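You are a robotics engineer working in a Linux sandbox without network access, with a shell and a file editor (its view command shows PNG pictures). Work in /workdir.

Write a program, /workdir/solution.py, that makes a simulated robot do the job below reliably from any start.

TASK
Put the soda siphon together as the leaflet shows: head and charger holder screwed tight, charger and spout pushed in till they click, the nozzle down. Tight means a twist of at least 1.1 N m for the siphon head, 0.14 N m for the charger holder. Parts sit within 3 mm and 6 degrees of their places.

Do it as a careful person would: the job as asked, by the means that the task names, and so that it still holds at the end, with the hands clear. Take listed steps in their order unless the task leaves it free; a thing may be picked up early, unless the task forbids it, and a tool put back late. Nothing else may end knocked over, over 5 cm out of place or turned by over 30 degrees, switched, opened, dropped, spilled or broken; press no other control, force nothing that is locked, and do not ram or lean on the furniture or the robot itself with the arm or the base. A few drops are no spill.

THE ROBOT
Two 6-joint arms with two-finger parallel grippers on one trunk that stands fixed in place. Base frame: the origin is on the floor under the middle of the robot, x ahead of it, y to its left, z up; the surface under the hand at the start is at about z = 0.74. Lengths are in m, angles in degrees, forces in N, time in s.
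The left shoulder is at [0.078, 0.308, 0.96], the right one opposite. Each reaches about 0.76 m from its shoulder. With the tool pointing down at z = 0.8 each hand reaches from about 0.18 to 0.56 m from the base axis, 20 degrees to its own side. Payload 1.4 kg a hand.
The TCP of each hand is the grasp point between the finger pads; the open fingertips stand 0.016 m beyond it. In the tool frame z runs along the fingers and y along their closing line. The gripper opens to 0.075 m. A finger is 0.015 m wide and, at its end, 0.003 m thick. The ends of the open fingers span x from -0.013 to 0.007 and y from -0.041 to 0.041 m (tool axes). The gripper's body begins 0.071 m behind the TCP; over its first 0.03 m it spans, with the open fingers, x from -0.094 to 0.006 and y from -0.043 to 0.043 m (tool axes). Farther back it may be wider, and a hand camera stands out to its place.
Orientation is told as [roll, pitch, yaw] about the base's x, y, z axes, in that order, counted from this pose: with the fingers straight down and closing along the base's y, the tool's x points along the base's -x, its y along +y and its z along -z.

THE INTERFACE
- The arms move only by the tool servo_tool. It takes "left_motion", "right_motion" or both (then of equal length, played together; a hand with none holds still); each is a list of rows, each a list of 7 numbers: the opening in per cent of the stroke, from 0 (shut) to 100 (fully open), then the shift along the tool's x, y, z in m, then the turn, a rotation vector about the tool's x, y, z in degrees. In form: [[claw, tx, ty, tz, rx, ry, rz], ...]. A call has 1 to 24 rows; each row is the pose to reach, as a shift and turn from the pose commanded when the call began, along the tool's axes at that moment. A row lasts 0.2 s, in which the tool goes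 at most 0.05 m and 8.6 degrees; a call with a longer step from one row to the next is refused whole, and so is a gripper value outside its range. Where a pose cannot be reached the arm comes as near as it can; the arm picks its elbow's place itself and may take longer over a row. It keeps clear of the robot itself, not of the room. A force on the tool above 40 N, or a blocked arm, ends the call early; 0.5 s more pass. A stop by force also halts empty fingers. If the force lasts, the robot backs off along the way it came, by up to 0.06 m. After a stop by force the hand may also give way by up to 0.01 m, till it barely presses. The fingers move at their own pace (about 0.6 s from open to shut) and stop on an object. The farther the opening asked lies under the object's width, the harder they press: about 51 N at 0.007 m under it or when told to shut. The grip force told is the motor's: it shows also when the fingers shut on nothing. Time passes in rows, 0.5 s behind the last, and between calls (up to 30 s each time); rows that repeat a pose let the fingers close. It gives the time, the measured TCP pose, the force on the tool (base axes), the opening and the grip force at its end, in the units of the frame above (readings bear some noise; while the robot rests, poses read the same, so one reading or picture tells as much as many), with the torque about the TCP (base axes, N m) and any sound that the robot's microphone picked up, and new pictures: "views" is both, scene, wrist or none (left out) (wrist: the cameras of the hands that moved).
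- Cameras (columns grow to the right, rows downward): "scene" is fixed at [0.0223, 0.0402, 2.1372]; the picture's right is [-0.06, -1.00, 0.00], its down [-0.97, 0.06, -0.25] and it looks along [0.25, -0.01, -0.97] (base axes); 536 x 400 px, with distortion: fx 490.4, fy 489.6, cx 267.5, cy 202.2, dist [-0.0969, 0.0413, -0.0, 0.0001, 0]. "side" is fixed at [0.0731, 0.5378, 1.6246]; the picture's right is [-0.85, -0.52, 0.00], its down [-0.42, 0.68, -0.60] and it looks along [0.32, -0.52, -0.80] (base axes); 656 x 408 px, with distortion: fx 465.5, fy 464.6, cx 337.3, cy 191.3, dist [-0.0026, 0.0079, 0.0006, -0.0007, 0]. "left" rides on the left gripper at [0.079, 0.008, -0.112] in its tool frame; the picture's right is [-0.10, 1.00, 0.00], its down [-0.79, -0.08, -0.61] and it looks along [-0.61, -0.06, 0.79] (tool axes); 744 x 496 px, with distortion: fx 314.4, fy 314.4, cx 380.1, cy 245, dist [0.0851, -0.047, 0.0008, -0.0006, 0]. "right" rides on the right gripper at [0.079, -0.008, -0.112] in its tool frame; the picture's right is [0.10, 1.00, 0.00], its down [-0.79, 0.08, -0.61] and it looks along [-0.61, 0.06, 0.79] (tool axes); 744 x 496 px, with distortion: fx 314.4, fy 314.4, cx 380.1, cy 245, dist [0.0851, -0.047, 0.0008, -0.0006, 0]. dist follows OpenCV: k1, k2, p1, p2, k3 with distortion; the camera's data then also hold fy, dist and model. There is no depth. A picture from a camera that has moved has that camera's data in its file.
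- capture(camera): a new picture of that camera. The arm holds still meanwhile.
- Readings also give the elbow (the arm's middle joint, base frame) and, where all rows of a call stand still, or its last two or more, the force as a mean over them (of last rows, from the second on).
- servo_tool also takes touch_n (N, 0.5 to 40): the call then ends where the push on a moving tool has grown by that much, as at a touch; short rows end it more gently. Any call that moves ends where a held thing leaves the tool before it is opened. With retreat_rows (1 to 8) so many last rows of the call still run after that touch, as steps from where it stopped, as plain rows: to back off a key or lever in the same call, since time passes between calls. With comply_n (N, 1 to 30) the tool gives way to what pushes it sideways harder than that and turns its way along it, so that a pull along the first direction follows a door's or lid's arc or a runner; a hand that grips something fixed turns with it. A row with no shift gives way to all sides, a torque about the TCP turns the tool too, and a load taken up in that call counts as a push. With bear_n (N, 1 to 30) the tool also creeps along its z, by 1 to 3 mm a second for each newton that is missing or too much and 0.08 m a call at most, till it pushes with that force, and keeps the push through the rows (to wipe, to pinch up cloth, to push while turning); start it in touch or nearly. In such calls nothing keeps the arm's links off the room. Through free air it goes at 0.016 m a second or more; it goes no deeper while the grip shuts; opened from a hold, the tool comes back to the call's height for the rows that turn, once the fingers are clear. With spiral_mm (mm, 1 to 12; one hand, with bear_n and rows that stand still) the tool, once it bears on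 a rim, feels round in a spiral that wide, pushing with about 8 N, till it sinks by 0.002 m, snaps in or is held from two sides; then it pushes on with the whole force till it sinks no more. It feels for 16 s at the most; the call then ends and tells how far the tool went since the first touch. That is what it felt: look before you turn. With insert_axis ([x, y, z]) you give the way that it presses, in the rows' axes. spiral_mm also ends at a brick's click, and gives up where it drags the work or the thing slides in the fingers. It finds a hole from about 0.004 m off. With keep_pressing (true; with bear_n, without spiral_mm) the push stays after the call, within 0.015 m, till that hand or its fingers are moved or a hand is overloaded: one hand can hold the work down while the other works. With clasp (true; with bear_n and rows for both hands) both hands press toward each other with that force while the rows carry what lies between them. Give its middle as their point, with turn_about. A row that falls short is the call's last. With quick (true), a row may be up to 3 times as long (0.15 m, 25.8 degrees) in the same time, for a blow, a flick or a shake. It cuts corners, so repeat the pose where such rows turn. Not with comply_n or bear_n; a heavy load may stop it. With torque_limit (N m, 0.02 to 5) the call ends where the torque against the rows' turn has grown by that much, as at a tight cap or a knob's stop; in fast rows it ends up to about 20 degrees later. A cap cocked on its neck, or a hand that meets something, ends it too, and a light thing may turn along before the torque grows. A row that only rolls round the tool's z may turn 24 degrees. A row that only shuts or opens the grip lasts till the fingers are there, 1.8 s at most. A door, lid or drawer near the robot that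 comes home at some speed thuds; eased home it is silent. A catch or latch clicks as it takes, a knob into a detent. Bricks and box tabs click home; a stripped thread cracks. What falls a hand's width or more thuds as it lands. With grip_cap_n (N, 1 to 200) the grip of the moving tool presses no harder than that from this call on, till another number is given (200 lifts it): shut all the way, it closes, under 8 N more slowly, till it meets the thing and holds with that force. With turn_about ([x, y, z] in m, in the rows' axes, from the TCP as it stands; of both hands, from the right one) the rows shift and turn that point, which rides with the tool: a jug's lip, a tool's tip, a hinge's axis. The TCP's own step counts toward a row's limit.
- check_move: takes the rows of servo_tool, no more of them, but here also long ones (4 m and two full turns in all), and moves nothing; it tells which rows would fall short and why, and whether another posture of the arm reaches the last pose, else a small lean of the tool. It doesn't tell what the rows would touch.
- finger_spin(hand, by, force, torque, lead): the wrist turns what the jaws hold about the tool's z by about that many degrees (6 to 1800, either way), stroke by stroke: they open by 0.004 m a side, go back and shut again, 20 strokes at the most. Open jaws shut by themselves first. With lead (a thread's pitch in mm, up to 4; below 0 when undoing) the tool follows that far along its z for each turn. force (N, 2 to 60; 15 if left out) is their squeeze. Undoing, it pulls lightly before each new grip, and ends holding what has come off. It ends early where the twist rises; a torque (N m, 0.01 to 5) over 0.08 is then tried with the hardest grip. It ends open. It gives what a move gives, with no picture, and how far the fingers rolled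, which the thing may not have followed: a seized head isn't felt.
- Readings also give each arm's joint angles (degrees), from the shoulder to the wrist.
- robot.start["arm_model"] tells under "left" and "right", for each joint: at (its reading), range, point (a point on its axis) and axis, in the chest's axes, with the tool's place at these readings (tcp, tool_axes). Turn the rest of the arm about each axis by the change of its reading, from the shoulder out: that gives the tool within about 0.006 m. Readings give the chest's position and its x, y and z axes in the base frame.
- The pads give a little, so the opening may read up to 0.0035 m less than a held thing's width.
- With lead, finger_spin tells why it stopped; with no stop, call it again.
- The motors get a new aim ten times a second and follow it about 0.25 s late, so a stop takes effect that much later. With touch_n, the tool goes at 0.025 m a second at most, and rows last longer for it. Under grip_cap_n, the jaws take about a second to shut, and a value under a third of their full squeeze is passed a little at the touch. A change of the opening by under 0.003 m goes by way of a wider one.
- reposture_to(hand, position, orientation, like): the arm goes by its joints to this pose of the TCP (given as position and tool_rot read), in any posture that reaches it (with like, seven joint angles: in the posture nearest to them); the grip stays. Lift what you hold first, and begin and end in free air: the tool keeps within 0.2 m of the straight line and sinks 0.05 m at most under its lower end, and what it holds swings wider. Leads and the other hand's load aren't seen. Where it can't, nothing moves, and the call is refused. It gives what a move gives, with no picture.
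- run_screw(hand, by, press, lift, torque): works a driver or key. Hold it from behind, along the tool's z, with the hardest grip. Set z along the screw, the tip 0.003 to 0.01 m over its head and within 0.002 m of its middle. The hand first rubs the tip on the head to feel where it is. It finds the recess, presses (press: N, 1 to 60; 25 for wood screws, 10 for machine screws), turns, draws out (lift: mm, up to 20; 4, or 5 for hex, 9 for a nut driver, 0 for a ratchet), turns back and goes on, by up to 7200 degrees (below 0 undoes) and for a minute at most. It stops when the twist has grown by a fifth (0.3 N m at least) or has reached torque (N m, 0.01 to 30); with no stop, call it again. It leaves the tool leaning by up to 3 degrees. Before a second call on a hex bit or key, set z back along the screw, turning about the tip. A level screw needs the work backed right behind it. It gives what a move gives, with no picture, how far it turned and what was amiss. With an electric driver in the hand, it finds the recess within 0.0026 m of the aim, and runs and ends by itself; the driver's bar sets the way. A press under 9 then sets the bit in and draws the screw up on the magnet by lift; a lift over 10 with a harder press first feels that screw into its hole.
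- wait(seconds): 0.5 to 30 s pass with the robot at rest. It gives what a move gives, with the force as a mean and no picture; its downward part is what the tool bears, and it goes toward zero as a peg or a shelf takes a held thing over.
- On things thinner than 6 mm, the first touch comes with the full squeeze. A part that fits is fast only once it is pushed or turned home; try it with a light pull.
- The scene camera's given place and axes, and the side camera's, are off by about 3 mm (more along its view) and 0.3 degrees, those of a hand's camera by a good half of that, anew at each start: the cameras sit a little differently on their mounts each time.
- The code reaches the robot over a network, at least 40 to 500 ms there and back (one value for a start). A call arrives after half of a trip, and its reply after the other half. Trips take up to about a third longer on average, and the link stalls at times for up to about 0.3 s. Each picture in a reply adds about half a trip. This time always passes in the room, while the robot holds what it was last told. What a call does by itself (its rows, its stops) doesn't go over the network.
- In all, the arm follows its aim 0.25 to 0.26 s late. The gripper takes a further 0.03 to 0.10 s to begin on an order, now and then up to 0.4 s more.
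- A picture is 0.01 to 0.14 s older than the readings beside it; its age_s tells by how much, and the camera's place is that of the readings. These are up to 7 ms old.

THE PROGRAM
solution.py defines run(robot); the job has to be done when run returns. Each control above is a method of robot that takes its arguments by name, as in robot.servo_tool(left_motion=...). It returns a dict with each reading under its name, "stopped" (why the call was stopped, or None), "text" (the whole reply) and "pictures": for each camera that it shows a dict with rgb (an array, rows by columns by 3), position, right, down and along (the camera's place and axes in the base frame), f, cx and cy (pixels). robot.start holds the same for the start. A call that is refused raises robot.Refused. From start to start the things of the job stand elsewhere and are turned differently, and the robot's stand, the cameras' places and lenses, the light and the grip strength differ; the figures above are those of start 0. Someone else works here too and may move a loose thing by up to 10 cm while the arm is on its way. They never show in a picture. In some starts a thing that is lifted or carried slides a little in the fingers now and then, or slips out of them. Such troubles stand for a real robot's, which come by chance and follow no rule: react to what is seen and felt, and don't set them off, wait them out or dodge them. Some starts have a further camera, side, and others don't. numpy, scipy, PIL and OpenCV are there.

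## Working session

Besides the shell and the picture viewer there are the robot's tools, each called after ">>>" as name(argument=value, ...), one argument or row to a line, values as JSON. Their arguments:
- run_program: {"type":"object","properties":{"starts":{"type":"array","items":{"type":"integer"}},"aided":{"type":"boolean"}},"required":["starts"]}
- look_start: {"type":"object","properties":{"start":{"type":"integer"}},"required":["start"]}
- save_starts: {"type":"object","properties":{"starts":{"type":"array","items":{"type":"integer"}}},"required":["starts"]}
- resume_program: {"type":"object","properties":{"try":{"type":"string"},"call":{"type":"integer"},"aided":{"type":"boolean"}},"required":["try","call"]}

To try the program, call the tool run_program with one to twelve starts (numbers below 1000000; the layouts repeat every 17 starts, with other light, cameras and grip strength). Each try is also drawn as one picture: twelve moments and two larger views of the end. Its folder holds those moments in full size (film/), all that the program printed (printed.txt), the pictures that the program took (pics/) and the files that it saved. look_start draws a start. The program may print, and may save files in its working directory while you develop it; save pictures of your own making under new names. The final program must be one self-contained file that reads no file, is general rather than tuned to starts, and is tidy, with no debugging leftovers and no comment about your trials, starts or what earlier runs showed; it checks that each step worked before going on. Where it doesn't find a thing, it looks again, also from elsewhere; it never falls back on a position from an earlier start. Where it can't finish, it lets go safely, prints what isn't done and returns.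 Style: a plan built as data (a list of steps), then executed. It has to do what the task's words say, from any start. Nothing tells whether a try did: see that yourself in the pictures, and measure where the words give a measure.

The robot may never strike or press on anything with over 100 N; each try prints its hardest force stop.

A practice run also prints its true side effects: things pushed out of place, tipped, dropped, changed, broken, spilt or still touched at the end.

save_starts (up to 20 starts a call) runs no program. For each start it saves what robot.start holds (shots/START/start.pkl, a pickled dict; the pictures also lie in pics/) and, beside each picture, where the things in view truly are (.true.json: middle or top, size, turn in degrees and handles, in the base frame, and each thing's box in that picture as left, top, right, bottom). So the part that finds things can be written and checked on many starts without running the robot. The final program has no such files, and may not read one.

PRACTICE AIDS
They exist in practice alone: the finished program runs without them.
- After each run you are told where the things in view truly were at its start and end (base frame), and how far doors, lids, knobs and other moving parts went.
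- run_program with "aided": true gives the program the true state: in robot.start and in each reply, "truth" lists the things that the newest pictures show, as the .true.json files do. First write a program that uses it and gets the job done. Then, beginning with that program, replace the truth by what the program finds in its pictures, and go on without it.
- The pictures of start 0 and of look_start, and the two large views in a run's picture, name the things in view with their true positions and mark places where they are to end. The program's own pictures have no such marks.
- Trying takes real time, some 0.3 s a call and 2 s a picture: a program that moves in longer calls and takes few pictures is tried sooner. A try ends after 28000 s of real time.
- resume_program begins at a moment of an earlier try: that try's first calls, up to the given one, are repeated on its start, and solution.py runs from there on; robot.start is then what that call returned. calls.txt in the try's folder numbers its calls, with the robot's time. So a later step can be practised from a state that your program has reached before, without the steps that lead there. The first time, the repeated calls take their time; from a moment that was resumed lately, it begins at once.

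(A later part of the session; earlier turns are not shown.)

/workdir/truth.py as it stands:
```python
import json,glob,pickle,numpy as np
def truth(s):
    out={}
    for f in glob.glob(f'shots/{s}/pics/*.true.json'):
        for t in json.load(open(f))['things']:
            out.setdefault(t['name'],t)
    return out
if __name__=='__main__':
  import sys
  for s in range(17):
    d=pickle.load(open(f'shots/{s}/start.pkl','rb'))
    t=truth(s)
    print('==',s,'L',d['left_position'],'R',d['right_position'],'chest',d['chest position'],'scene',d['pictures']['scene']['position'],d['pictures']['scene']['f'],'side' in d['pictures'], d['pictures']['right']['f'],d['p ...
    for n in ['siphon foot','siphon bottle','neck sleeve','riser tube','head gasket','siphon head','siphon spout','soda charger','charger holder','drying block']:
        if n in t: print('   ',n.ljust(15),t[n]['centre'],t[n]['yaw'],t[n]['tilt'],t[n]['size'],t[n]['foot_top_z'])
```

```bash
cd /workdir && cat src/h_motion.py src/i_plan.py
```

```text
# ---------------------------------------------------------------- moving

STROKE = 0.075


class Trouble(Exception):
    """A step did not go as planned."""


class Drive:
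    """The command of an arm's joints. They stick: a moving joint trails its command by middle +- band."""

    def __init__(self, q):
        self.command, self.known = q, True
        self.trail = np.radians([[0, 0.35], [-0.1, 0.95], [-0.15, 0.8], [0, 0.62], [0, 0.6], [0, 0.55]])
        self.P = np.tile(np.diag(np.radians([0.25, 0.15]) ** 2), (6, 1, 1))
        self.heading = np.zeros(6)

    def edge(self, heading):
        return self.trail[:, 0] + heading * self.trail[:, 1]

    def lead(self, q, change):
        """How far the command must run ahead for the joints to go on from q by this change."""
        heading, lag = np.sign(change), self.command - q
        edge = self.edge(heading)
        taken_up = (heading == self.heading) & ((lag - edge) * heading > -0.5 * self.trail[:, 1])
        known = np.where(taken_up | ((lag - edge) * heading > 0), lag, edge - heading * np.radians(0.1))
        lead = edge + (known - edge) * np.exp(-np.abs(change) / np.radians(2))
        return np.where(np.abs(change) > np.radians(0.02), lead, lag)

    def learn(self, before, q):
        """Takes in where the joints came to rest after a move in free air."""
        moved, lag = np.abs(q - before) > np.radians(0.12), self.command - q
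        self.heading = np.where(moved, np.sign(q - before), self.heading)
        if not self.known:
            self.command, self.known = q + np.where(moved, self.edge(self.heading), np.clip(lag, self.edge(-1), self.edge(1))), True
            self.P[:, 0, 0] += np.radians(0.25) ** 2
            return
        self.P += np.diag(np.radians([0.025, 0.012]) ** 2) * min(1 + effort(before, q), 30)
        H = np.c_[np.ones(6), self.heading] * moved[:, None]
        PH = rotate(self.P, H)
        gain = PH / (dot(H, PH) + np.radians(0.15) ** 2)[:, None]
        self.trail += gain * np.clip(lag - self.edge(self.heading), -0.015, 0.015)[:, None]
        self.trail[:, 1] = np.clip(self.trail[:, 1], np.radians(0.15), np.radians(1.8))
        self.P -= gain[:, :, None] * PH[:, None, :]

    def lose(self, q):
        """The robot has changed the command by itself."""
        self.command, self.known, self.heading = q + self.trail[:, 0], False, np.zeros(6)


class Rig:
    """The robot with what is known of it, and its moves in true poses."""

    def __init__(self, robot):
        self.robot = robot
        self.chains = {side: Chain(robot.start, side) for side in SIDES}
        self.belief, self.widths = Belief(self.chains), {}
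        self.eyes = Eyes(self.belief, self.widths, {})
        self.claw = {side: 100.0 for side in SIDES}
        self.read(robot.start)
        self.drives = {side: Drive(self.belief.q[side]) for side in SIDES}

    def read(self, reply):
        self.reply = reply
        for side in SIDES:
            self.belief.moved(side, self.chains[side].read(reply))
            self.widths[side] = reply[side + "_width"]

    def call(self, name, **arguments):
        reply = getattr(self.robot, name)(**arguments)
        if "clock" in reply:
            self.read(reply)
        return reply

    def picture(self, side):
        return self.call("capture", camera=side)["pictures"][side]

    def force(self, side):
        return np.array(self.reply.get(side + "_mean force", self.reply[side + "_force"]), float)

    def commands(self, side, path, pace):
        """Joint commands, one to a row, that take the arm along a path of postures in spite of its sticking."""
        chain, drive = self.chains[side], copy.copy(self.drives[side])
        last, rows = self.belief.q[side], []
        for corner in path:
            change = corner - last
            dense = chain.frames(last + np.linspace(0, 1, 9)[:, None] * change)[0]
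            steps = twist_to(dense[:-1], dense[1:])
            size = 8 * max(norm(steps[:, :3]).max() / 0.04, np.degrees(norm(steps[:, 3:]).max()) / 7)
            count = int(max(size, effort(last, corner) / 8) / pace) + 1
            part = last + np.arange(1, count + 1)[:, None] / count * change + drive.lead(last, change)
            first = twist_to(*chain.frames(np.array([drive.command, part[0]]))[0])
            if norm(first[:3]) > 0.047 or np.degrees(norm(first[3:])) > 8.1:
                rows += list(np.linspace(drive.command, part[0], 4)[1:-1])
            rows += list(part)
            last, drive.command, drive.heading = corner, part[-1], np.sign(change)
        return np.array(rows)

    def rows(self, side, commands):
        now, *poses = self.chains[side].frames(np.vstack([self.drives[side].command, commands]))[0]
        steps = inverse(now) @ np.array(poses)
        return np.c_[np.full(len(steps), self.claw[side]), origin(steps), np.degrees(rot_log(axes(steps)))].tolist()

    def play(self, commands, **options):
        """Sends equally many commands to one arm or both; False if the call fell short."""
        for i in range(0, len(next(iter(commands.values()))), 24):
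            motions = {side + "_motion": self.rows(side, rows[i:i + 24]) for side, rows in commands.items()}
            reply = self.call("servo_tool", **motions, **options)
            done = not reply["stopped"] and "out of reach" not in reply["text"]
            for side, rows in commands.items():
                self.drives[side].command = rows[i:i + 24][-1]
                if not done or "bear_n" in options:
                    self.drives[side].lose(self.belief.q[side])
            if not done:
                return False
        return True

    def follow(self, side, path, pace=0.8, free=True, rest=2, **options):
        """Runs along a path of postures. In free air the joints' lag is learnt from the readings."""
        path = np.vstack([self.belief.q[side], path])
        commands = self.commands(side, path[1:], pace)
        done = self.play({side: np.vstack([commands] + [commands[-1]] * rest)}, **options)
        if done and free and rest:
            self.drives[side].learn(path[-2], self.belief.q[side])
        return done

    def miss(self, side, goal, point=(0, 0, 0)):
        """How far a point of the tool is from where it would be at the goal, and the tool's turn, in mm and degrees."""
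        now = self.belief.pose(side)
        return (apply(now, point) - apply(goal, point)) / MM, np.degrees(norm(twist_to(now, goal)[3:]))

    def line(self, side, goal, step=0.03):
        """Postures on the straight way of the tool to a pose."""
        now = self.belief.pose(side)
        twist = twist_to(now, goal)
        count = int(max(norm(twist[:3]) / step, np.degrees(norm(twist[3:])) / 15)) + 1
        path, room = self.belief.posture(side, nudged(now, twist * np.arange(1, count + 1)[:, None] / count))
        if room.min() < -1.5:
            raise Trouble(f"the {side} hand cannot reach its goal")
        return path

    def go(self, side, goal, pace=0.5, **options):
        """Straight to a pose."""
        return self.follow(side, self.line(side, goal), pace, **options)

    def trim(self, side, goal, mm, point=(0, 0, 0), loose=Z, tries=6):
        """Small moves until a point of the tool is within mm of its place, or within 2.5 mm along loose.
        Shoulder and elbow can only jump, so the wrist does the finest part."""
        for _ in range(tries):
            off, angle = self.miss(side, goal, point)
            across = np.eye(3) - np.outer(loose, loose)
            if abs(off @ loose) > 2.5 or angle > 1.5:
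                self.go(side, goal, 0.15)
                continue
            if norm(across @ off) < mm:
                return True
            q = self.belief.q[side]
            T, J = self.chains[side].jacobian(q)
            reach = across @ (carry(rotate(axes(T), point)) @ J)[:3, 3:5]
            change = np.linalg.solve(reach.T @ reach + 0.03 ** 2 * np.eye(2), -reach.T @ off * MM)
            if np.degrees(norm(change)) > 1.2:
                self.go(side, goal, 0.15)
                continue
            change[norm(reach.T) * np.abs(change) < 0.4 * mm * MM] = 0
            self.follow(side, q + np.r_[0, 0, 0, change, 0], 0.3)
        return False

    def travel(self, side, goal, pace=0.8):
        """Through free air to a posture."""
        for _ in range(3):
            path = route(Room(self.belief, self.widths, side), self.belief.q[side], goal)
            if path is None:
                break
            for i, corner in enumerate(path, 1):
                if not self.follow(side, corner, pace, rest=2 * (i == len(path))):
                    break
            else:
                return
        raise Trouble(f"the {side} arm finds no free way")

    def grip(self, side, width, **options):
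        """Sets the opening; 0 shuts the fingers on what is between them."""
        self.claw[side] = float(np.clip(width / STROKE * 100, 0, 100))
        return self.play({side: np.array([self.drives[side].command] * 2)}, **options)


# ---------------------------------------------------------------- the parts, and where to take them

@dataclasses.dataclass(frozen=True)
class Grip:
    """The middle between the fingers' contacts, the width there and how far the fingertips
    reach past it, in mm; and the leans of the tool that suit it, in degrees."""
    at: tuple
    width: float
    bite: float
    tilts: tuple
    cost: float = 0.0

    def grasp(self, tilt, flip):
        """The tool's pose in the part's axes. A shallow bite is taken with the fingers' leading corner."""
        R = tool_turns([tilt], [0], [flip])[0]
        corner = max(5.5 - self.bite, 0) * np.clip(-4 * R[2, 0], -1, 1)
        return pose(np.array(self.at) * MM, R) @ pose(np.array([-corner, 0, self.bite - 16]) * MM)


@dataclasses.dataclass(frozen=True)
class Part:
    """How a part is held and how it goes on its base. It enters along its own axis `way`, over `entry` mm,
    and is let go `over` mm short of its seat; below 0 it is pressed."""
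    grips: tuple
    base: str = None
    seat: np.ndarray = None
    entry: float = 0.0
    over: float = 0.0
    way: tuple = (0, 0, -1)
    round: bool = True


def seat(x, y, z, yaw=0):
    return pose(np.array([x, y, z]) * MM, turn(Z, yaw))


PARTS = {
    "foot": Part((Grip((0, 35.5, 16), 7, 5.5, (0, 15, 30)),)),
    "bottle": Part((Grip((0, 0, 154), 35.2, 10, (0, 10, 20, 30, 45)), Grip((0, 0, 85), 59.6, 14, (60, 75, 90), 3)),
                   "foot", seat(0, 0, 5), 17, -3),
    "sleeve": Part((Grip((0, 0, 53), 35.2, 5, (0, 10, 20, 30, 45, 60, 75)),), "bottle", seat(0, 0, 115), 50, 4),
    "tube": Part((Grip((0, 0, 152.5), 29.6, 5, (30, 40, 50, 60, 70, 80, 95)), Grip((0, 0, 112), 8, 6, (60, 85, 110, 125))),
                 "sleeve", seat(0, 0, -94), 150, 6),
    "gasket": Part((Grip((0, 0, 3.6), 32, 2.2, (0, 10, 20, 30)),), "tube", seat(0, 0, 155), 16, 0.5),
    "head": Part((Grip((0, 0, 46.5), 36, 4, (0, 10, -10, 20, -20, 30, -30)),), "bottle", seat(0, 0, 155), 37, -2,
                 round=False),
    "spout": Part((Grip((-17, 0, 0), 16.2, 5, (0, 15, -15, 30, -30, 45, -45)),), "head", seat(0, -32.3, 45, 90), 12, 0,
                  (1, 0, 0), False),
    "charger": Part((Grip((0, 0, 42), 17.8, 14, (0, 10, 20, 30, 45)), Grip((0, 0, 45), 17.8, 6.5, (30, 45, 60, 75), 1)),
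                    "head", seat(52, 0, 45), 10, 0),
    "holder": Part((Grip((0, 0, 48), 30.2, 13, (0, 10, 20, 30, 45, 60, 75)),), "head", seat(52, 0, 44), 67, 0),
}
SPINS = pose(R=turn(Z, np.arange(0, 360, 15)))
STAND_OFF = 0.055
HOVER = 0.018
PARKED = {side: pose((0.25, 0.35 * OUTWARD[side], 1.0), tool_turns([8], [0])[0]) for side in SIDES}


def backed(tool, distance):
    return tool @ pose(-distance * Z)


def opening(grip):
    return min(STROKE, (grip.width + 20) * MM)


def grasp_kinds(name):
    """Each grip of a part at each lean, with the camera to either side: grips, tool poses and costs."""
    kinds = [(grip, tilt, flip) for grip in PARTS[name].grips for tilt in grip.tilts for flip in (0, 180)]
    across = pose(R=turn(Z, 90 * (name == "head")))
    return ([k[0] for k in kinds], across @ np.array([grip.grasp(tilt, flip) for grip, tilt, flip in kinds]),
            np.array([grip.cost for grip, _, _ in kinds]))


def rate(room, tools, loaded=True, **near):
    """A cost for each row of tool poses; infinite where one is out of reach or too near to something.
    Things named may come as near as given, in mm."""
    q, free = room.belief.posture(room.side, tools)
    free = free.min(-1)
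    cost, chosen = np.full(free.shape, np.inf), free > 2
    if chosen.any():
        gaps = room.gaps(q[chosen].reshape(-1, 6), loaded).reshape(chosen.sum(), tools.shape[-3], -1).min(1)
        least, easy = room.needs(4, **near), room.needs(22, **{name: gap + 0.1 for name, gap in near.items()})
        cost[chosen] = np.where((gaps >= least).all(1), 5 * ramp(free[chosen], 14, 2) ** 2
                                + 6 * (ramp(gaps, easy, least) ** 2).sum(1), np.inf)
    return cost


def leaning(tools):
    return degrees_between(tools[..., :3, 2], -Z) / 30


def stack_of(belief, name):
    """The thing and all that stands or falls with it."""
    return [other for other in belief.things() if belief.root(other) == belief.root(name)]


def room_for(rig, side, belief=None, **options):
    """The room as it will be with the other arm out of the way, unless that arm is holding something."""
    belief, other = (belief or rig.belief).copy(), OTHER[side]
    if other not in map(belief.root, belief.things()):
        belief.moved(other, belief.posture(other, PARKED[other])[0])
    return Room(belief, rig.widths, side, **options)


def rate_picks(rig, side, name, grips, grasps, belief=None):
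    """Costs by kind of grasp and by turn about the part, and those turns."""
    T = (belief or rig.belief).pose(name)
    level = np.degrees(np.arctan2(T[2, 1], T[2, 0]))
    spins = pose(R=turn(Z, level)) @ SPINS if PARTS[name].round else np.eye(4)[None]
    tools = T @ spins @ grasps[:, None]
    cost = np.full(tools.shape[:2], np.inf)
    for grip in set(grips):
        chosen = np.array([g is grip for g in grips])
        room = room_for(rig, side, belief, width=opening(grip))
        own = tools[chosen]
        near = {"table": 0.3, name: 0.5, **({"block": 0.5} if name == "spout" else {})}
        cost[chosen] = rate(room, np.stack([own, backed(own, STAND_OFF), shifted(own, 0.045 * Z)], 2), **near)
    lying = abs(T[2, 2]) < 0.7
    return cost + lying * 40 * np.abs(tools[..., 2, 1]) + leaning(tools), spins


def rate_placings(rig, side, name, grips, grasps, goals, entry, belief=None):
    """Costs by kind of grasp and by pose that the part may be put in."""
    belief, part = belief or rig.belief, PARTS[name]
    tools = goals @ grasps[:, None]
    out = -rotate(axes(goals), part.way) * (entry * MM + HOVER)
    near = {other: -2.5 for other in stack_of(belief, part.base) if part.base} if entry else {}
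    cost = np.full(tools.shape[:2], np.inf)
    for grip in set(grips):
        chosen = np.array([g is grip for g in grips])
        room = room_for(rig, side, belief, width=(grip.width + 12) * MM, without=[name])
        own = tools[chosen]
        stations = np.stack([own, shifted(own, out / 2), shifted(own, out), backed(own, 0.04)], 2)
        cost[chosen] = rate(room, stations, table=0.3, **near)
    return cost + leaning(tools)


@dataclasses.dataclass
class Choice:
    cost: float
    side: str
    grip: Grip
    grasp: np.ndarray
    spin: np.ndarray


def choose(rig, name, goals, entry, belief=None, sides=SIDES):
    """The best hand and grasp to take a part and put it in one of the goal poses."""
    grips, grasps, extra = grasp_kinds(name)
    choices = []
    for side in sides:
        picks, spins = rate_picks(rig, side, name, grips, grasps, belief)
        total = extra + picks.min(1) + rate_placings(rig, side, name, grips, grasps, goals, entry, belief).min(1)
        kind = total.argmin()
        choices.append(Choice(total[kind], side, grips[kind], grasps[kind], spins[picks[kind].argmin()]))
    return min(choices, key=lambda choice: choice.cost)


def crowding(belief, name, poses):
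    """For each pose, the gap that a thing would have to all others."""
    balls = SHAPES[name].filling
    centres = apply(poses, balls[:, :3])
    return np.min([SHAPES[other].gap(belief.pose(other), centres, balls[:, 3], 0.15).min(-1)
                   for other in belief.things() if other not in stack_of(belief, name)], 0)


def halfway_place(rig, name):
    """Poses on the table that a part can be brought to, and from which it can be brought to its seat."""
    belief, part = rig.belief, PARTS[name]
    grips, grasps, extra = grasp_kinds(name)
    upright = name != "tube"
    rest = np.eye(4) if upright else LYING[name]
    rest = shifted(rest, -apply(rest, SHAPES[name].centre) * [1, 1, 0])
    x, y = (a.ravel() for a in np.meshgrid(np.arange(0.25, 0.48, 0.025), np.arange(-0.27, 0.28, 0.03)))
    places = pose(np.c_[x, y + belief.pose("leaflet")[1, 3], 0 * x + TABLE])[:, None] @ SPINS[::2] @ rest
    places = places if upright else places.reshape(-1, 1, 4, 4)
    crowded = 8 * ramp(crowding(belief, name, places).min(1), 0.06, 0.012) ** 2
    order = np.argsort(crowded + norm(origin(places[:, 0]) - origin(belief.pose(name))) + np.arange(len(places)) % 7 / 3)
    chosen = order[crowded[order] < 8][:360 // places.shape[1]]
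    first, second = [], []
    for side in SIDES:
        between = rate_placings(rig, side, name, grips, grasps, places[chosen].reshape(-1, 4, 4), 0)
        between = between.reshape(len(grips), len(chosen), -1).min(2) + extra[:, None]
        first.append(between + rate_picks(rig, side, name, grips, grasps)[0].min(1)[:, None])
        second.append(between + rate_placings(rig, side, name, grips, grasps, seats_of(belief, name), part.entry).min(1)[:, None])
    total = np.min(first, (0, 1)) + np.min(second, (0, 1)) + crowded[chosen]
    if not np.isfinite(total.min(initial=np.inf)):
        raise Trouble(f"no hand can take the {name} to its place")
    return places[chosen[total.argmin()]]


def seats_of(belief, name):
    """All poses in which a part sits on its base."""
    part = PARTS[name]
    return belief.pose(part.base) @ part.seat @ (np.eye(4)[None] if name == "spout" else SPINS)
```

```bash
cd /workdir && cat src/j_job.py src/k_main.py dev.py pk.py t7.py; for s in 1 4 9; do echo == $s; cat runs/013_start$s/log.txt | tail -25; done
```

```text
# ---------------------------------------------------------------- looking round

SURVEY = [(0.25, 0.32, 0, 0), (0.38, 0.33, 12, 0), (0.38, 0.17, 15, 30), (0.26, 0.13, 0, 10)]
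RESTLESS = spread((0.25, 0.25, 0.02), (0.02, 0.02, 0.1))
PUSHED = spread((2.5, 2.5, 0.1), (0.1, 0.1, 2))
SLIPPED = spread(1.2, 2.5)


def park(rig, side):
    goal = rig.belief.posture(side, PARKED[side])[0]
    if effort(rig.belief.q[side], goal) > 8:
        rig.travel(side, goal)


def survey(rig):
    """Both hands photograph the table in turn."""
    belief, shots = rig.belief, []
    for side in sorted(SIDES, key=lambda s: -abs(belief.pose(s)[1, 3])):
        park(rig, side)
    for side in SIDES:
        for x, y, tilt, yaw in SURVEY:
            tool = pose((x, y * OUTWARD[side], 0.99), tool_turns([tilt], [-yaw * OUTWARD[side]])[0])
            rig.travel(side, belief.posture(side, tool)[0])
            shots.append(Shot(rig.eyes, side, rig.picture(side)))
        park(rig, side)
    read_survey(rig.eyes, shots)


def look(rig, side):
    """Takes a picture and brings the belief up to date; tells of each thing whether it was seen."""
    belief = rig.belief
    view = rig.eyes.view(side, rig.picture(side))
    for name in belief.things():
        if belief.parent[name] is None and name != "leaflet":
            belief.loosen(name, RESTLESS)
    rig.eyes.track_fingers(view)
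    return rig.eyes.track_all(view)


# ---------------------------------------------------------------- taking and putting

def stand(belief, name):
    """The thing stands upright on the table."""
    belief.tie(name, None, (0, 0, 0), (0, 0, TABLE), [2], 0.1, (Z, Z), 0.1)


def grasp(rig, name, choice):
    """Brings the open hand to a part, watching it, and shuts the fingers on it."""
    belief, side, grip = rig.belief, choice.side, choice.grip
    belief.respin(name, choice.spin)
    tool = lambda back: backed(belief.pose(name) @ choice.grasp, back)
    rig.claw[side] = opening(grip) / STROKE * 100
    rig.travel(side, belief.posture(side, tool(STAND_OFF))[0])
    belief.loosen(belief.root(name), PUSHED)
    if not look(rig, side)[name]:
        raise Trouble(f"the {name} is not where it was")
    rig.go(side, tool(0.012), pace=0.35)
    if look(rig, side)[name] is False:
        raise Trouble(f"the {name} is not where it was")
    rig.go(side, tool(0), pace=0.2)
    rig.trim(side, tool(0), 1.2, tries=3)
    rig.grip(side, 0)
    if not -5 < rig.widths[side] / MM - grip.width < 2.5:
        raise Trouble(f"the fingers did not close on the {name}")


def take(rig, name, choice):
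    belief, side = rig.belief, choice.side
    grasp(rig, name, choice)
    middle = apply(choice.grasp, (0, 0, (16 - choice.grip.bite) * MM))
    belief.attach(name, side)
    belief.loosen(name, spread((0.7, 3, 0.5), (2, 1, 2)), middle)
    belief.tie(name, side, middle, (0, 0, 0), [1], 0.3)
    rig.go(side, shifted(belief.pose(side), 0.045 * Z), pace=0.3)
    check_hold(rig, side, name, choice.grip)


def check_hold(rig, side, name, grip):
    belief = rig.belief
    belief.loosen(name, SLIPPED, apply(inverse(belief.local[name]), (0, 0, (16 - grip.bite) * MM)))
    if rig.widths[side] / MM < grip.width - 6:
        raise Trouble(f"the {name} has slipped out")
    return look(rig, side)


def hover(rig, side, name, grip, frame, seats, entry):
    """Carries a held part to just before the best of its seats; returns the tool's pose as a function of the way left."""
    belief, part = rig.belief, PARTS[name]
    cost = rate_placings(rig, side, name, [grip], inverse(belief.local[name])[None], belief.pose(frame) @ seats, entry)[0]
    if not np.isfinite(cost.min()):
        raise Trouble(f"the {name} cannot be put down as it is held")
    chosen = seats[cost.argmin()]
    out = -np.array(part.way) if entry else axes(chosen).T @ Z
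    tool = lambda left: belief.pose(frame) @ chosen @ pose(out * left * MM) @ inverse(belief.local[name])
    rig.travel(side, belief.posture(side, tool(entry + HOVER / MM))[0])
    if frame:
        belief.loosen(belief.root(frame), PUSHED)
    check_hold(rig, side, name, grip)
    return tool


def line_up(rig, side, name, tool, left):
    """Moves and looks until the part's leading end is before its seat."""
    belief = rig.belief
    rig.go(side, tool(left), pace=0.3)
    for _ in range(4):
        tip = origin(belief.local[name])
        rig.trim(side, tool(left), 0.5, tip)
        look(rig, side)
        off, angle = rig.miss(side, tool(left), origin(belief.local[name]))
        if norm(off * [1, 1, 0.4]) < 0.9 and angle < 1.5:
            return


def let_go(rig, side, name, grip, frame):
    belief = rig.belief
    belief.attach(name, frame)
    rig.grip(side, (grip.width + 12) * MM)
    rig.go(side, backed(belief.pose(side), 0.04), pace=0.3)


def set_down(rig, side, name, grip, goals):
    belief = rig.belief
    tool = hover(rig, side, name, grip, None, goals, 0)
    rig.go(side, tool(4), pace=0.3)
    rig.go(side, tool(-1), pace=0.15, free=False)
    let_go(rig, side, name, grip, None)
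    belief.loosen(name, spread(2, 3))
    if goals[0][2, 2] > 0.99:
        stand(belief, name)
    look(rig, side)


def insert(rig, side, name, grip):
    belief, part = rig.belief, PARTS[name]
    seats = part.seat @ (np.eye(4)[None] if name == "spout" else SPINS)
    tool = hover(rig, side, name, grip, part.base, seats, part.entry)
    line_up(rig, side, name, tool, part.entry + 4)
    rig.go(side, tool(part.entry - 8), pace=0.12, free=False)
    look(rig, side)
    rig.go(side, tool(part.over), pace=0.25, free=False)
    look(rig, side)
    let_go(rig, side, name, grip, part.base)
    belief.loosen(name, spread((1, 1, 6), 2))
    look(rig, side)


def move(rig, name, goals):
    """Puts a part elsewhere on the table."""
    choice = choose(rig, name, goals, 0)
    if not np.isfinite(choice.cost):
        raise Trouble(f"no hand can move the {name}")
    park(rig, OTHER[choice.side])
    take(rig, name, choice)
    set_down(rig, choice.side, name, choice.grip, goals)


def fit(rig, name):
    belief = rig.belief
    choice = choose(rig, name, seats_of(belief, name), PARTS[name].entry)
    if choice.cost > 20:
        move(rig, name, halfway_place(rig, name))
        choice = choose(rig, name, seats_of(belief, name), PARTS[name].entry)
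    if not np.isfinite(choice.cost):
        raise Trouble(f"no hand can take the {name} to its place")
    park(rig, OTHER[choice.side])
    take(rig, name, choice)
    insert(rig, choice.side, name, choice.grip)


def centre_foot(rig):
    belief = rig.belief
    x, y = (a.ravel() for a in np.meshgrid(np.arange(0.27, 0.43, 0.01), np.arange(-0.07, 0.07, 0.01)))
    spots = pose(np.c_[x, y, 0 * x + TABLE])
    cost = 10 * ramp(crowding(belief, "foot", spots), 0.07, 0) ** 2 + norm(np.c_[x - 0.32, y + 0.02]) / 0.04
    move(rig, "foot", spots[cost.argmin()] @ SPINS)


PLAN = [
    (survey,),
    (centre_foot,),
    (fit, "bottle"),
    (fit, "sleeve"),
    (fit, "tube"),
    (fit, "gasket"),
    (fit, "head"),
]


def run(robot):
    rig = Rig(robot)
    for action, *arguments in PLAN:
        action(rig, *arguments)


# ================================================================ development wrapper
import os, pickle, time, traceback
np.set_printoptions(precision=1, suppress=True, linewidth=200)
cv2.setNumThreads(1)
TRUE = {'siphon foot': 'foot', 'siphon bottle': 'bottle', 'neck sleeve': 'sleeve', 'riser tube': 'tube', 'head gasket': 'gasket',
        'siphon head': 'head', 'siphon spout': 'spout', 'soda charger': 'charger', 'charger holder': 'holder', 'drying block': 'block'}
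DEV = dict(calls=0, truth={}, notes=[], rig=None, log=None, keep=True)


def L(*a):
    if DEV['log'] is None: DEV['log'] = open('log.txt', 'a')
    print(*a, file=DEV['log'], flush=True)


def _call(self, name, **kw):
    reply = _call0(self, name, **kw)
    DEV['calls'] += 1
    for t in reply.get('truth') or []:
        if t['name'] in TRUE: DEV['truth'][TRUE[t['name']]] = t
    if name != 'capture':
        with open('calls.pkl', 'ab') as f: pickle.dump((DEV['calls'], name, kw, {k: v for k, v in reply.items() if k != 'pictures'}, dict(self.belief.q)), f)
        sides = [s for s in SIDES if s + '_motion' in kw or kw.get('hand') == s] or SIDES
        opts = {k: v for k, v in kw.items() if not k.endswith('_motion')}
        extra = [l for l in reply['text'].split('\n') if not l.startswith(('clock', 'left_', 'right_', 'chest', 'left joints', 'right joints'))]
        L(f" #{DEV['calls']} {reply['clock']:.0f}s {name[:5]}", *[f"{s[0]} n{len(kw.get(s + '_motion', []))} p{origin(self.belief.pose(s)) * 1000} F{self.force(s)} T{np.round(reply[s + '_ft_torque'], 2).tolist()} w{self.widths[s] * 1000:.1f}/{reply[s + '_grip_force']:.0f}" for s in sides],
          opts or '', reply['stopped'] or '', ' '.join(extra)[:400])
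    return reply


_call0, Rig.call = Rig.call, _call


def _go(self, side, goal, *a, **kw):
    reply = _go0(self, side, goal, *a, **kw)
    t = twist_to(goal, self.belief.pose(side))
    L(f"   go miss {t[:3] * 1000} {np.degrees(norm(t[3:])):.1f}deg")
    return reply


_go0, Rig.go = Rig.go, _go


def _trim(self, side, goal, mm, point=(0, 0, 0), *a, **kw):
    c = DEV['calls']
    r = _trim0(self, side, goal, mm, point, *a, **kw)
    off, angle = self.miss(side, goal, point)
    L(f"   trim {r} in {DEV['calls'] - c} miss {off} {angle:.1f}deg")
    return r


_trim0, Rig.trim = Rig.trim, _trim


def _note(self, view, m):
    DEV['notes'].append((m.name, m.support, norm(m.z), m.outline.uv.copy() if len(m.outline.points) else None))


Eyes.note = _note


def _look(rig, side, *a, **kw):
    DEV['notes'].clear()
    pic0 = rig.picture
    keep = []
    rig.picture = lambda s: keep.append(pic0(s)) or keep[-1]
    before = rig.belief.copy()
    try: seen = _look0(rig, side, *a, **kw)
    finally: del rig.picture
    im = cv2.resize(keep[0]['rgb'][..., ::-1], None, fx=2, fy=2)
    for n, s, z, uv in DEV['notes']:
        if uv is not None:
            for u in uv: cv2.circle(im, tuple(np.round(2 * u + .5).astype(int).tolist()), 1, (0, 255, 0) if seen.get(n, True) else (0, 0, 255), -1)
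    cv2.imwrite(f"v{DEV['calls']:03d}.jpg", im, [cv2.IMWRITE_JPEG_QUALITY, 80])
    if DEV.get('keep'): pdump((before, dict(rig.widths), rig.eyes.grey, side, keep[0]), f"v{DEV['calls']:03d}.pkl")
    L(f" #{DEV['calls']} LOOK {side[0]}", ' '.join(f"{n[:4]}{'+' if seen.get(n, True) else '?' if seen[n] is None else '!'}{s:.2f}/{z:.0f}" for n, s, z, _ in DEV['notes']))
    b = rig.belief
    for n in b.things():
        if b.parent[n] in SIDES and PARTS.get(n):
            base = PARTS[n].base
            line = f"     {n} in hand {origin(b.local[n]) * 1000} ax {b.local[n][:3, 2] * 57.3}"
            if base in b.local:
                T = inverse(b.pose(base) @ PARTS[n].seat) @ b.pose(n)
                line += f" to seat {origin(T) * 1000} {degrees_between(T[:3, 2], Z):.1f}deg sd {np.sqrt(np.diag(b.doubt(n, base))) * 1000}"
            L(line)
    return seen


_look0, look = look, _look


def true_centre(b, n):
    return apply(b.pose(n), np.array({'head': (19.5e-3, 12.8e-3, .034), 'spout': (-.0155, 0, -.0095)}.get(n, SHAPES[n].centre)))


def dump(rig):
    b = rig.belief
    for n in b.things():
        if n == 'leaflet': continue
        t = DEV['truth'].get(n)
        if b.parent[n] or n == 'foot':
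            L(f"    {n} on {b.parent[n]} {origin(b.local[n]) * 1000} tilt {degrees_between(b.local[n][:3, 2], Z):.1f} yaw {np.degrees(np.arctan2(*b.pose(n)[1::-1, 0])):.0f}",
              f"true {t['centre']} z{t['foot_top_z']} tilt {t['tilt']} yaw {t['yaw']}" if t else '')


def save(rig, i):
    state = {k: v for k, v in vars(rig).items() if k not in ('robot', 'reply')}
    pdump((state, DEV['calls'], DEV['truth'], i), f'state{i}.pkl')


def restore(robot, path):
    state, DEV['calls'], DEV['truth'], i = pload(path)
    rig = Rig.__new__(Rig)
    vars(rig).update(state, robot=robot, reply=robot.start)
    return rig, i


def run(robot):
    t0 = time.time()
    rig, first = restore(robot, RESUME) if RESUME else (Rig(robot), 0)
    for i, (action, *arguments) in list(enumerate(PLAN))[first:]:
        L(f"== step {i} {action.__name__} {arguments} after call {DEV['calls']} real {time.time() - t0:.0f}s cpu {time.process_time():.0f}")
        save(rig, i)
        try: action(rig, *arguments)
        except Exception as e:
            L(traceback.format_exc()); print('FAILED', i, action.__name__, arguments, repr(e)); dump(rig); return
        dump(rig)
    L(f"== end after call {DEV['calls']} real {time.time() - t0:.0f}s"); save(rig, len(PLAN))


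class _P(pickle.Pickler):
    def persistent_id(self, o):
        if isinstance(o, type) and globals().get(o.__name__) is o and o.__module__ == Rig.__module__: return o.__name__


class _U(pickle.Unpickler):
    def persistent_load(self, n): return globals()[n]


def pdump(o, path):
    with open(path, 'wb') as f: _P(f, 2).dump(o)


def pload(path):
    with open(path, 'rb') as f: return _U(f).load()
from lib import *
from truth import truth
import sys,types
def true_belief(s):
    st=pickle.load(open(f'shots/{s}/start.pkl','rb')); ch={h:Chain(st,h) for h in SIDES}; b=Belief(ch)
    for h in SIDES: b.moved(h,b.posture(h,PARKED[h])[0])
    for n,t in truth(s).items():
        if n not in NAMES: continue
        n=NAMES[n]; c=np.array(t['centre']); R=turn(Z,t['yaw'])
        if n=='leaflet': T=pose((c[0]-0.085,c[1],TABLE))
        elif n=='tube':
            R=R@turn(Z,-90)@turn(Y,t['tilt']); T=pose(c-R@np.array([0,0,.09]),R); T[2,3]=TABLE+(0.004 if t['tilt']>50 else 0.007)
        else:
            k={'head':(19.5e-3,12.8e-3,.034),'spout':(-.0155,0,-.0095)}.get(n,SHAPES[n].centre); T=pose(c-R@np.array(k),R)
            if n!='spout': T[2,3]=TABLE
            else: T[2,3]=TABLE+0.047
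        b.put(n,T,spread(1,1))
    return types.SimpleNamespace(belief=b,widths={h:0.075 for h in SIDES})
def tilt(c): return degrees_between(c.grasp[:3,2],-Z)*(1 if c.grasp[2,0]<0 else -1)
if __name__=='__main__':
  for s in range(17):
    rig=true_belief(s); b=rig.belief; t0=time.time(); line=f'{s:2d} '
    b.put('foot',pose((float(sys.argv[1]),float(sys.argv[2]),TABLE)),spread(1,1))
    for n in list(PARTS)[1:]:
        if n not in b.local: line+=f'{n[:4]} ?    '; continue
        g=seats_of(b,n)
        if n=='spout': g=b.pose('head')@SPINS@PARTS[n].seat
        c=choose(rig,n,g,PARTS[n].entry); line+=f'{n[:4]} {c.side[0]}{tilt(c):4.0f} {c.cost:4.1f} | '
        b.put(n,inverse(b.pose(PARTS[n].base))@(g[c.goal] if n!='spout' else b.pose('head')@PARTS[n].seat),spread(1,1),PARTS[n].base)
    print(line,f'{time.time()-t0:.0f}s')
== 1
 #24 59s servo l n6 p[406.2  89.2 780.1] F[-0.2 -0.   2.1] T[0.15, 0.01, 0.06] w27.3/0   
   go miss [ 2.6 -0.7  1.6] 0.7deg
 #25 LOOK l left+0.53/1 bott?0.26/1 foot+0.69/1 char+0.39/1
 #26 62s servo l n4 p[403.9  89.9 767.1] F[ 0.2 -0.   2.4] T[0.06, 0.02, 0.04] w27.3/0   
   go miss [ 0.3 -0.1  0.6] 0.5deg
   trim True in 0 miss [ 0.3 -0.1  0.6] 0.5deg
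 #27 63s servo l n2 p[402.6  90.8 768. ] F[-0.9  1.   4.6] T[0.07, -0.14, 0.03] w10.5/50   
Traceback (most recent call last):
  File "solution.py", line 1989, in run
    try: action(rig, *arguments)
         ~~~~~~^^^^^^^^^^^^^^^^^
  File "solution.py", line 1847, in centre_foot
    move(rig, "foot", spots[cost.argmin()] @ SPINS)
    ~~~~^^^^^^^^^^^^^^^^^^^^^^^^^^^^^^^^^^^^^^^^^^^
  File "solution.py", line 1825, in move
    take(rig, name, choice)
    ~~~~^^^^^^^^^^^^^^^^^^^
  File "solution.py", line 1740, in take
    grasp(rig, name, choice)
    ~~~~~^^^^^^^^^^^^^^^^^^^
  File "solution.py", line 1735, in grasp
    raise Trouble(f"the fingers did not close on the {name}")
<run_path>.Trouble: the fingers did not close on the foot

    foot on None [411.8  55.5 739.9] tilt 0.0 yaw 14 true [0.403, 0.066, 0.756] z[0.738, 0.774] tilt 6 yaw -122.0
== 4
   go miss [ 0.4 -0.5  2.8] 0.7deg
 #27 62s servo l n3 p[409.  -17.1 764.4] F[-6.9  7.8  1.2] T[-0.03, -0.1, 0.05] w27.2/0   
   go miss [-1.6  1.  -2. ] 0.6deg
 #28 63s servo l n3 p[411.  -19.3 764.9] F[-5.8  6.1  1.5] T[0.08, 0.0, 0.04] w27.2/0   
 #29 65s servo l n3 p[409.8 -18.1 765.6] F[-5.6  5.9  1.4] T[0.02, -0.05, 0.05] w27.2/0   
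   trim False in 3 miss [-0.8  0.  -0.9] 0.5deg
 #30 66s servo l n2 p[411.9 -19.  767.8] F[-3.2  4.2  3.1] T[-0.06, -0.06, 0.02] w10.5/53   
Traceback (most recent call last):
  File "solution.py", line 1989, in run
    try: action(rig, *arguments)
         ~~~~~~^^^^^^^^^^^^^^^^^
  File "solution.py", line 1847, in centre_foot
    move(rig, "foot", spots[cost.argmin()] @ SPINS)
    ~~~~^^^^^^^^^^^^^^^^^^^^^^^^^^^^^^^^^^^^^^^^^^^
  File "solution.py", line 1825, in move
    take(rig, name, choice)
    ~~~~^^^^^^^^^^^^^^^^^^^
  File "solution.py", line 1740, in take
    grasp(rig, name, choice)
    ~~~~~^^^^^^^^^^^^^^^^^^^
  File "solution.py", line 1735, in grasp
    raise Trouble(f"the fingers did not close on the {name}")
<run_path>.Trouble: the fingers did not close on the foot

    foot on None [377.6 -31.3 739.9] tilt 0.0 yaw -68 true [0.367, -0.026, 0.762] z[0.739, 0.784] tilt 14 yaw -166.0
== 9
 #26 52s servo l n3 p[375.1 -43.8 761.6] F[-0.2 -1.   1.9] T[-0.01, 0.11, 0.08] w27.2/0   
 #27 54s servo l n4 p[375.  -44.1 763.4] F[-0.3 -0.5 -1.7] T[0.02, -0.08, -0.03] w27.2/0   
   go miss [-1.4  2.  -3.1] 0.7deg
 #28 55s servo l n3 p[376.8 -45.7 764. ] F[-1.6  0.6 -1.6] T[0.06, -0.06, 0.06] w27.2/0   
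   go miss [ 0.4  0.4 -2.5] 0.1deg
   trim False in 3 miss [ 0.4  0.4 -2.5] 0.1deg
 #29 56s servo l n2 p[378.9 -47.6 767.4] F[-1.8  0.8 -1.2] T[0.06, 0.02, 0.05] w10.4/59   
Traceback (most recent call last):
  File "solution.py", line 1989, in run
    try: action(rig, *arguments)
         ~~~~~~^^^^^^^^^^^^^^^^^
  File "solution.py", line 1847, in centre_foot
    move(rig, "foot", spots[cost.argmin()] @ SPINS)
    ~~~~^^^^^^^^^^^^^^^^^^^^^^^^^^^^^^^^^^^^^^^^^^^
  File "solution.py", line 1825, in move
    take(rig, name, choice)
    ~~~~^^^^^^^^^^^^^^^^^^^
  File "solution.py", line 1740, in take
    grasp(rig, name, choice)
    ~~~~~^^^^^^^^^^^^^^^^^^^
  File "solution.py", line 1735, in grasp
    raise Trouble(f"the fingers did not close on the {name}")
<run_path>.Trouble: the fingers did not close on the foot

    foot on None [364.6 -79.6 740. ] tilt 0.1 yaw -19 true [0.357, -0.092, 0.76] z[0.737, 0.784] tilt 12 yaw -179.0
```

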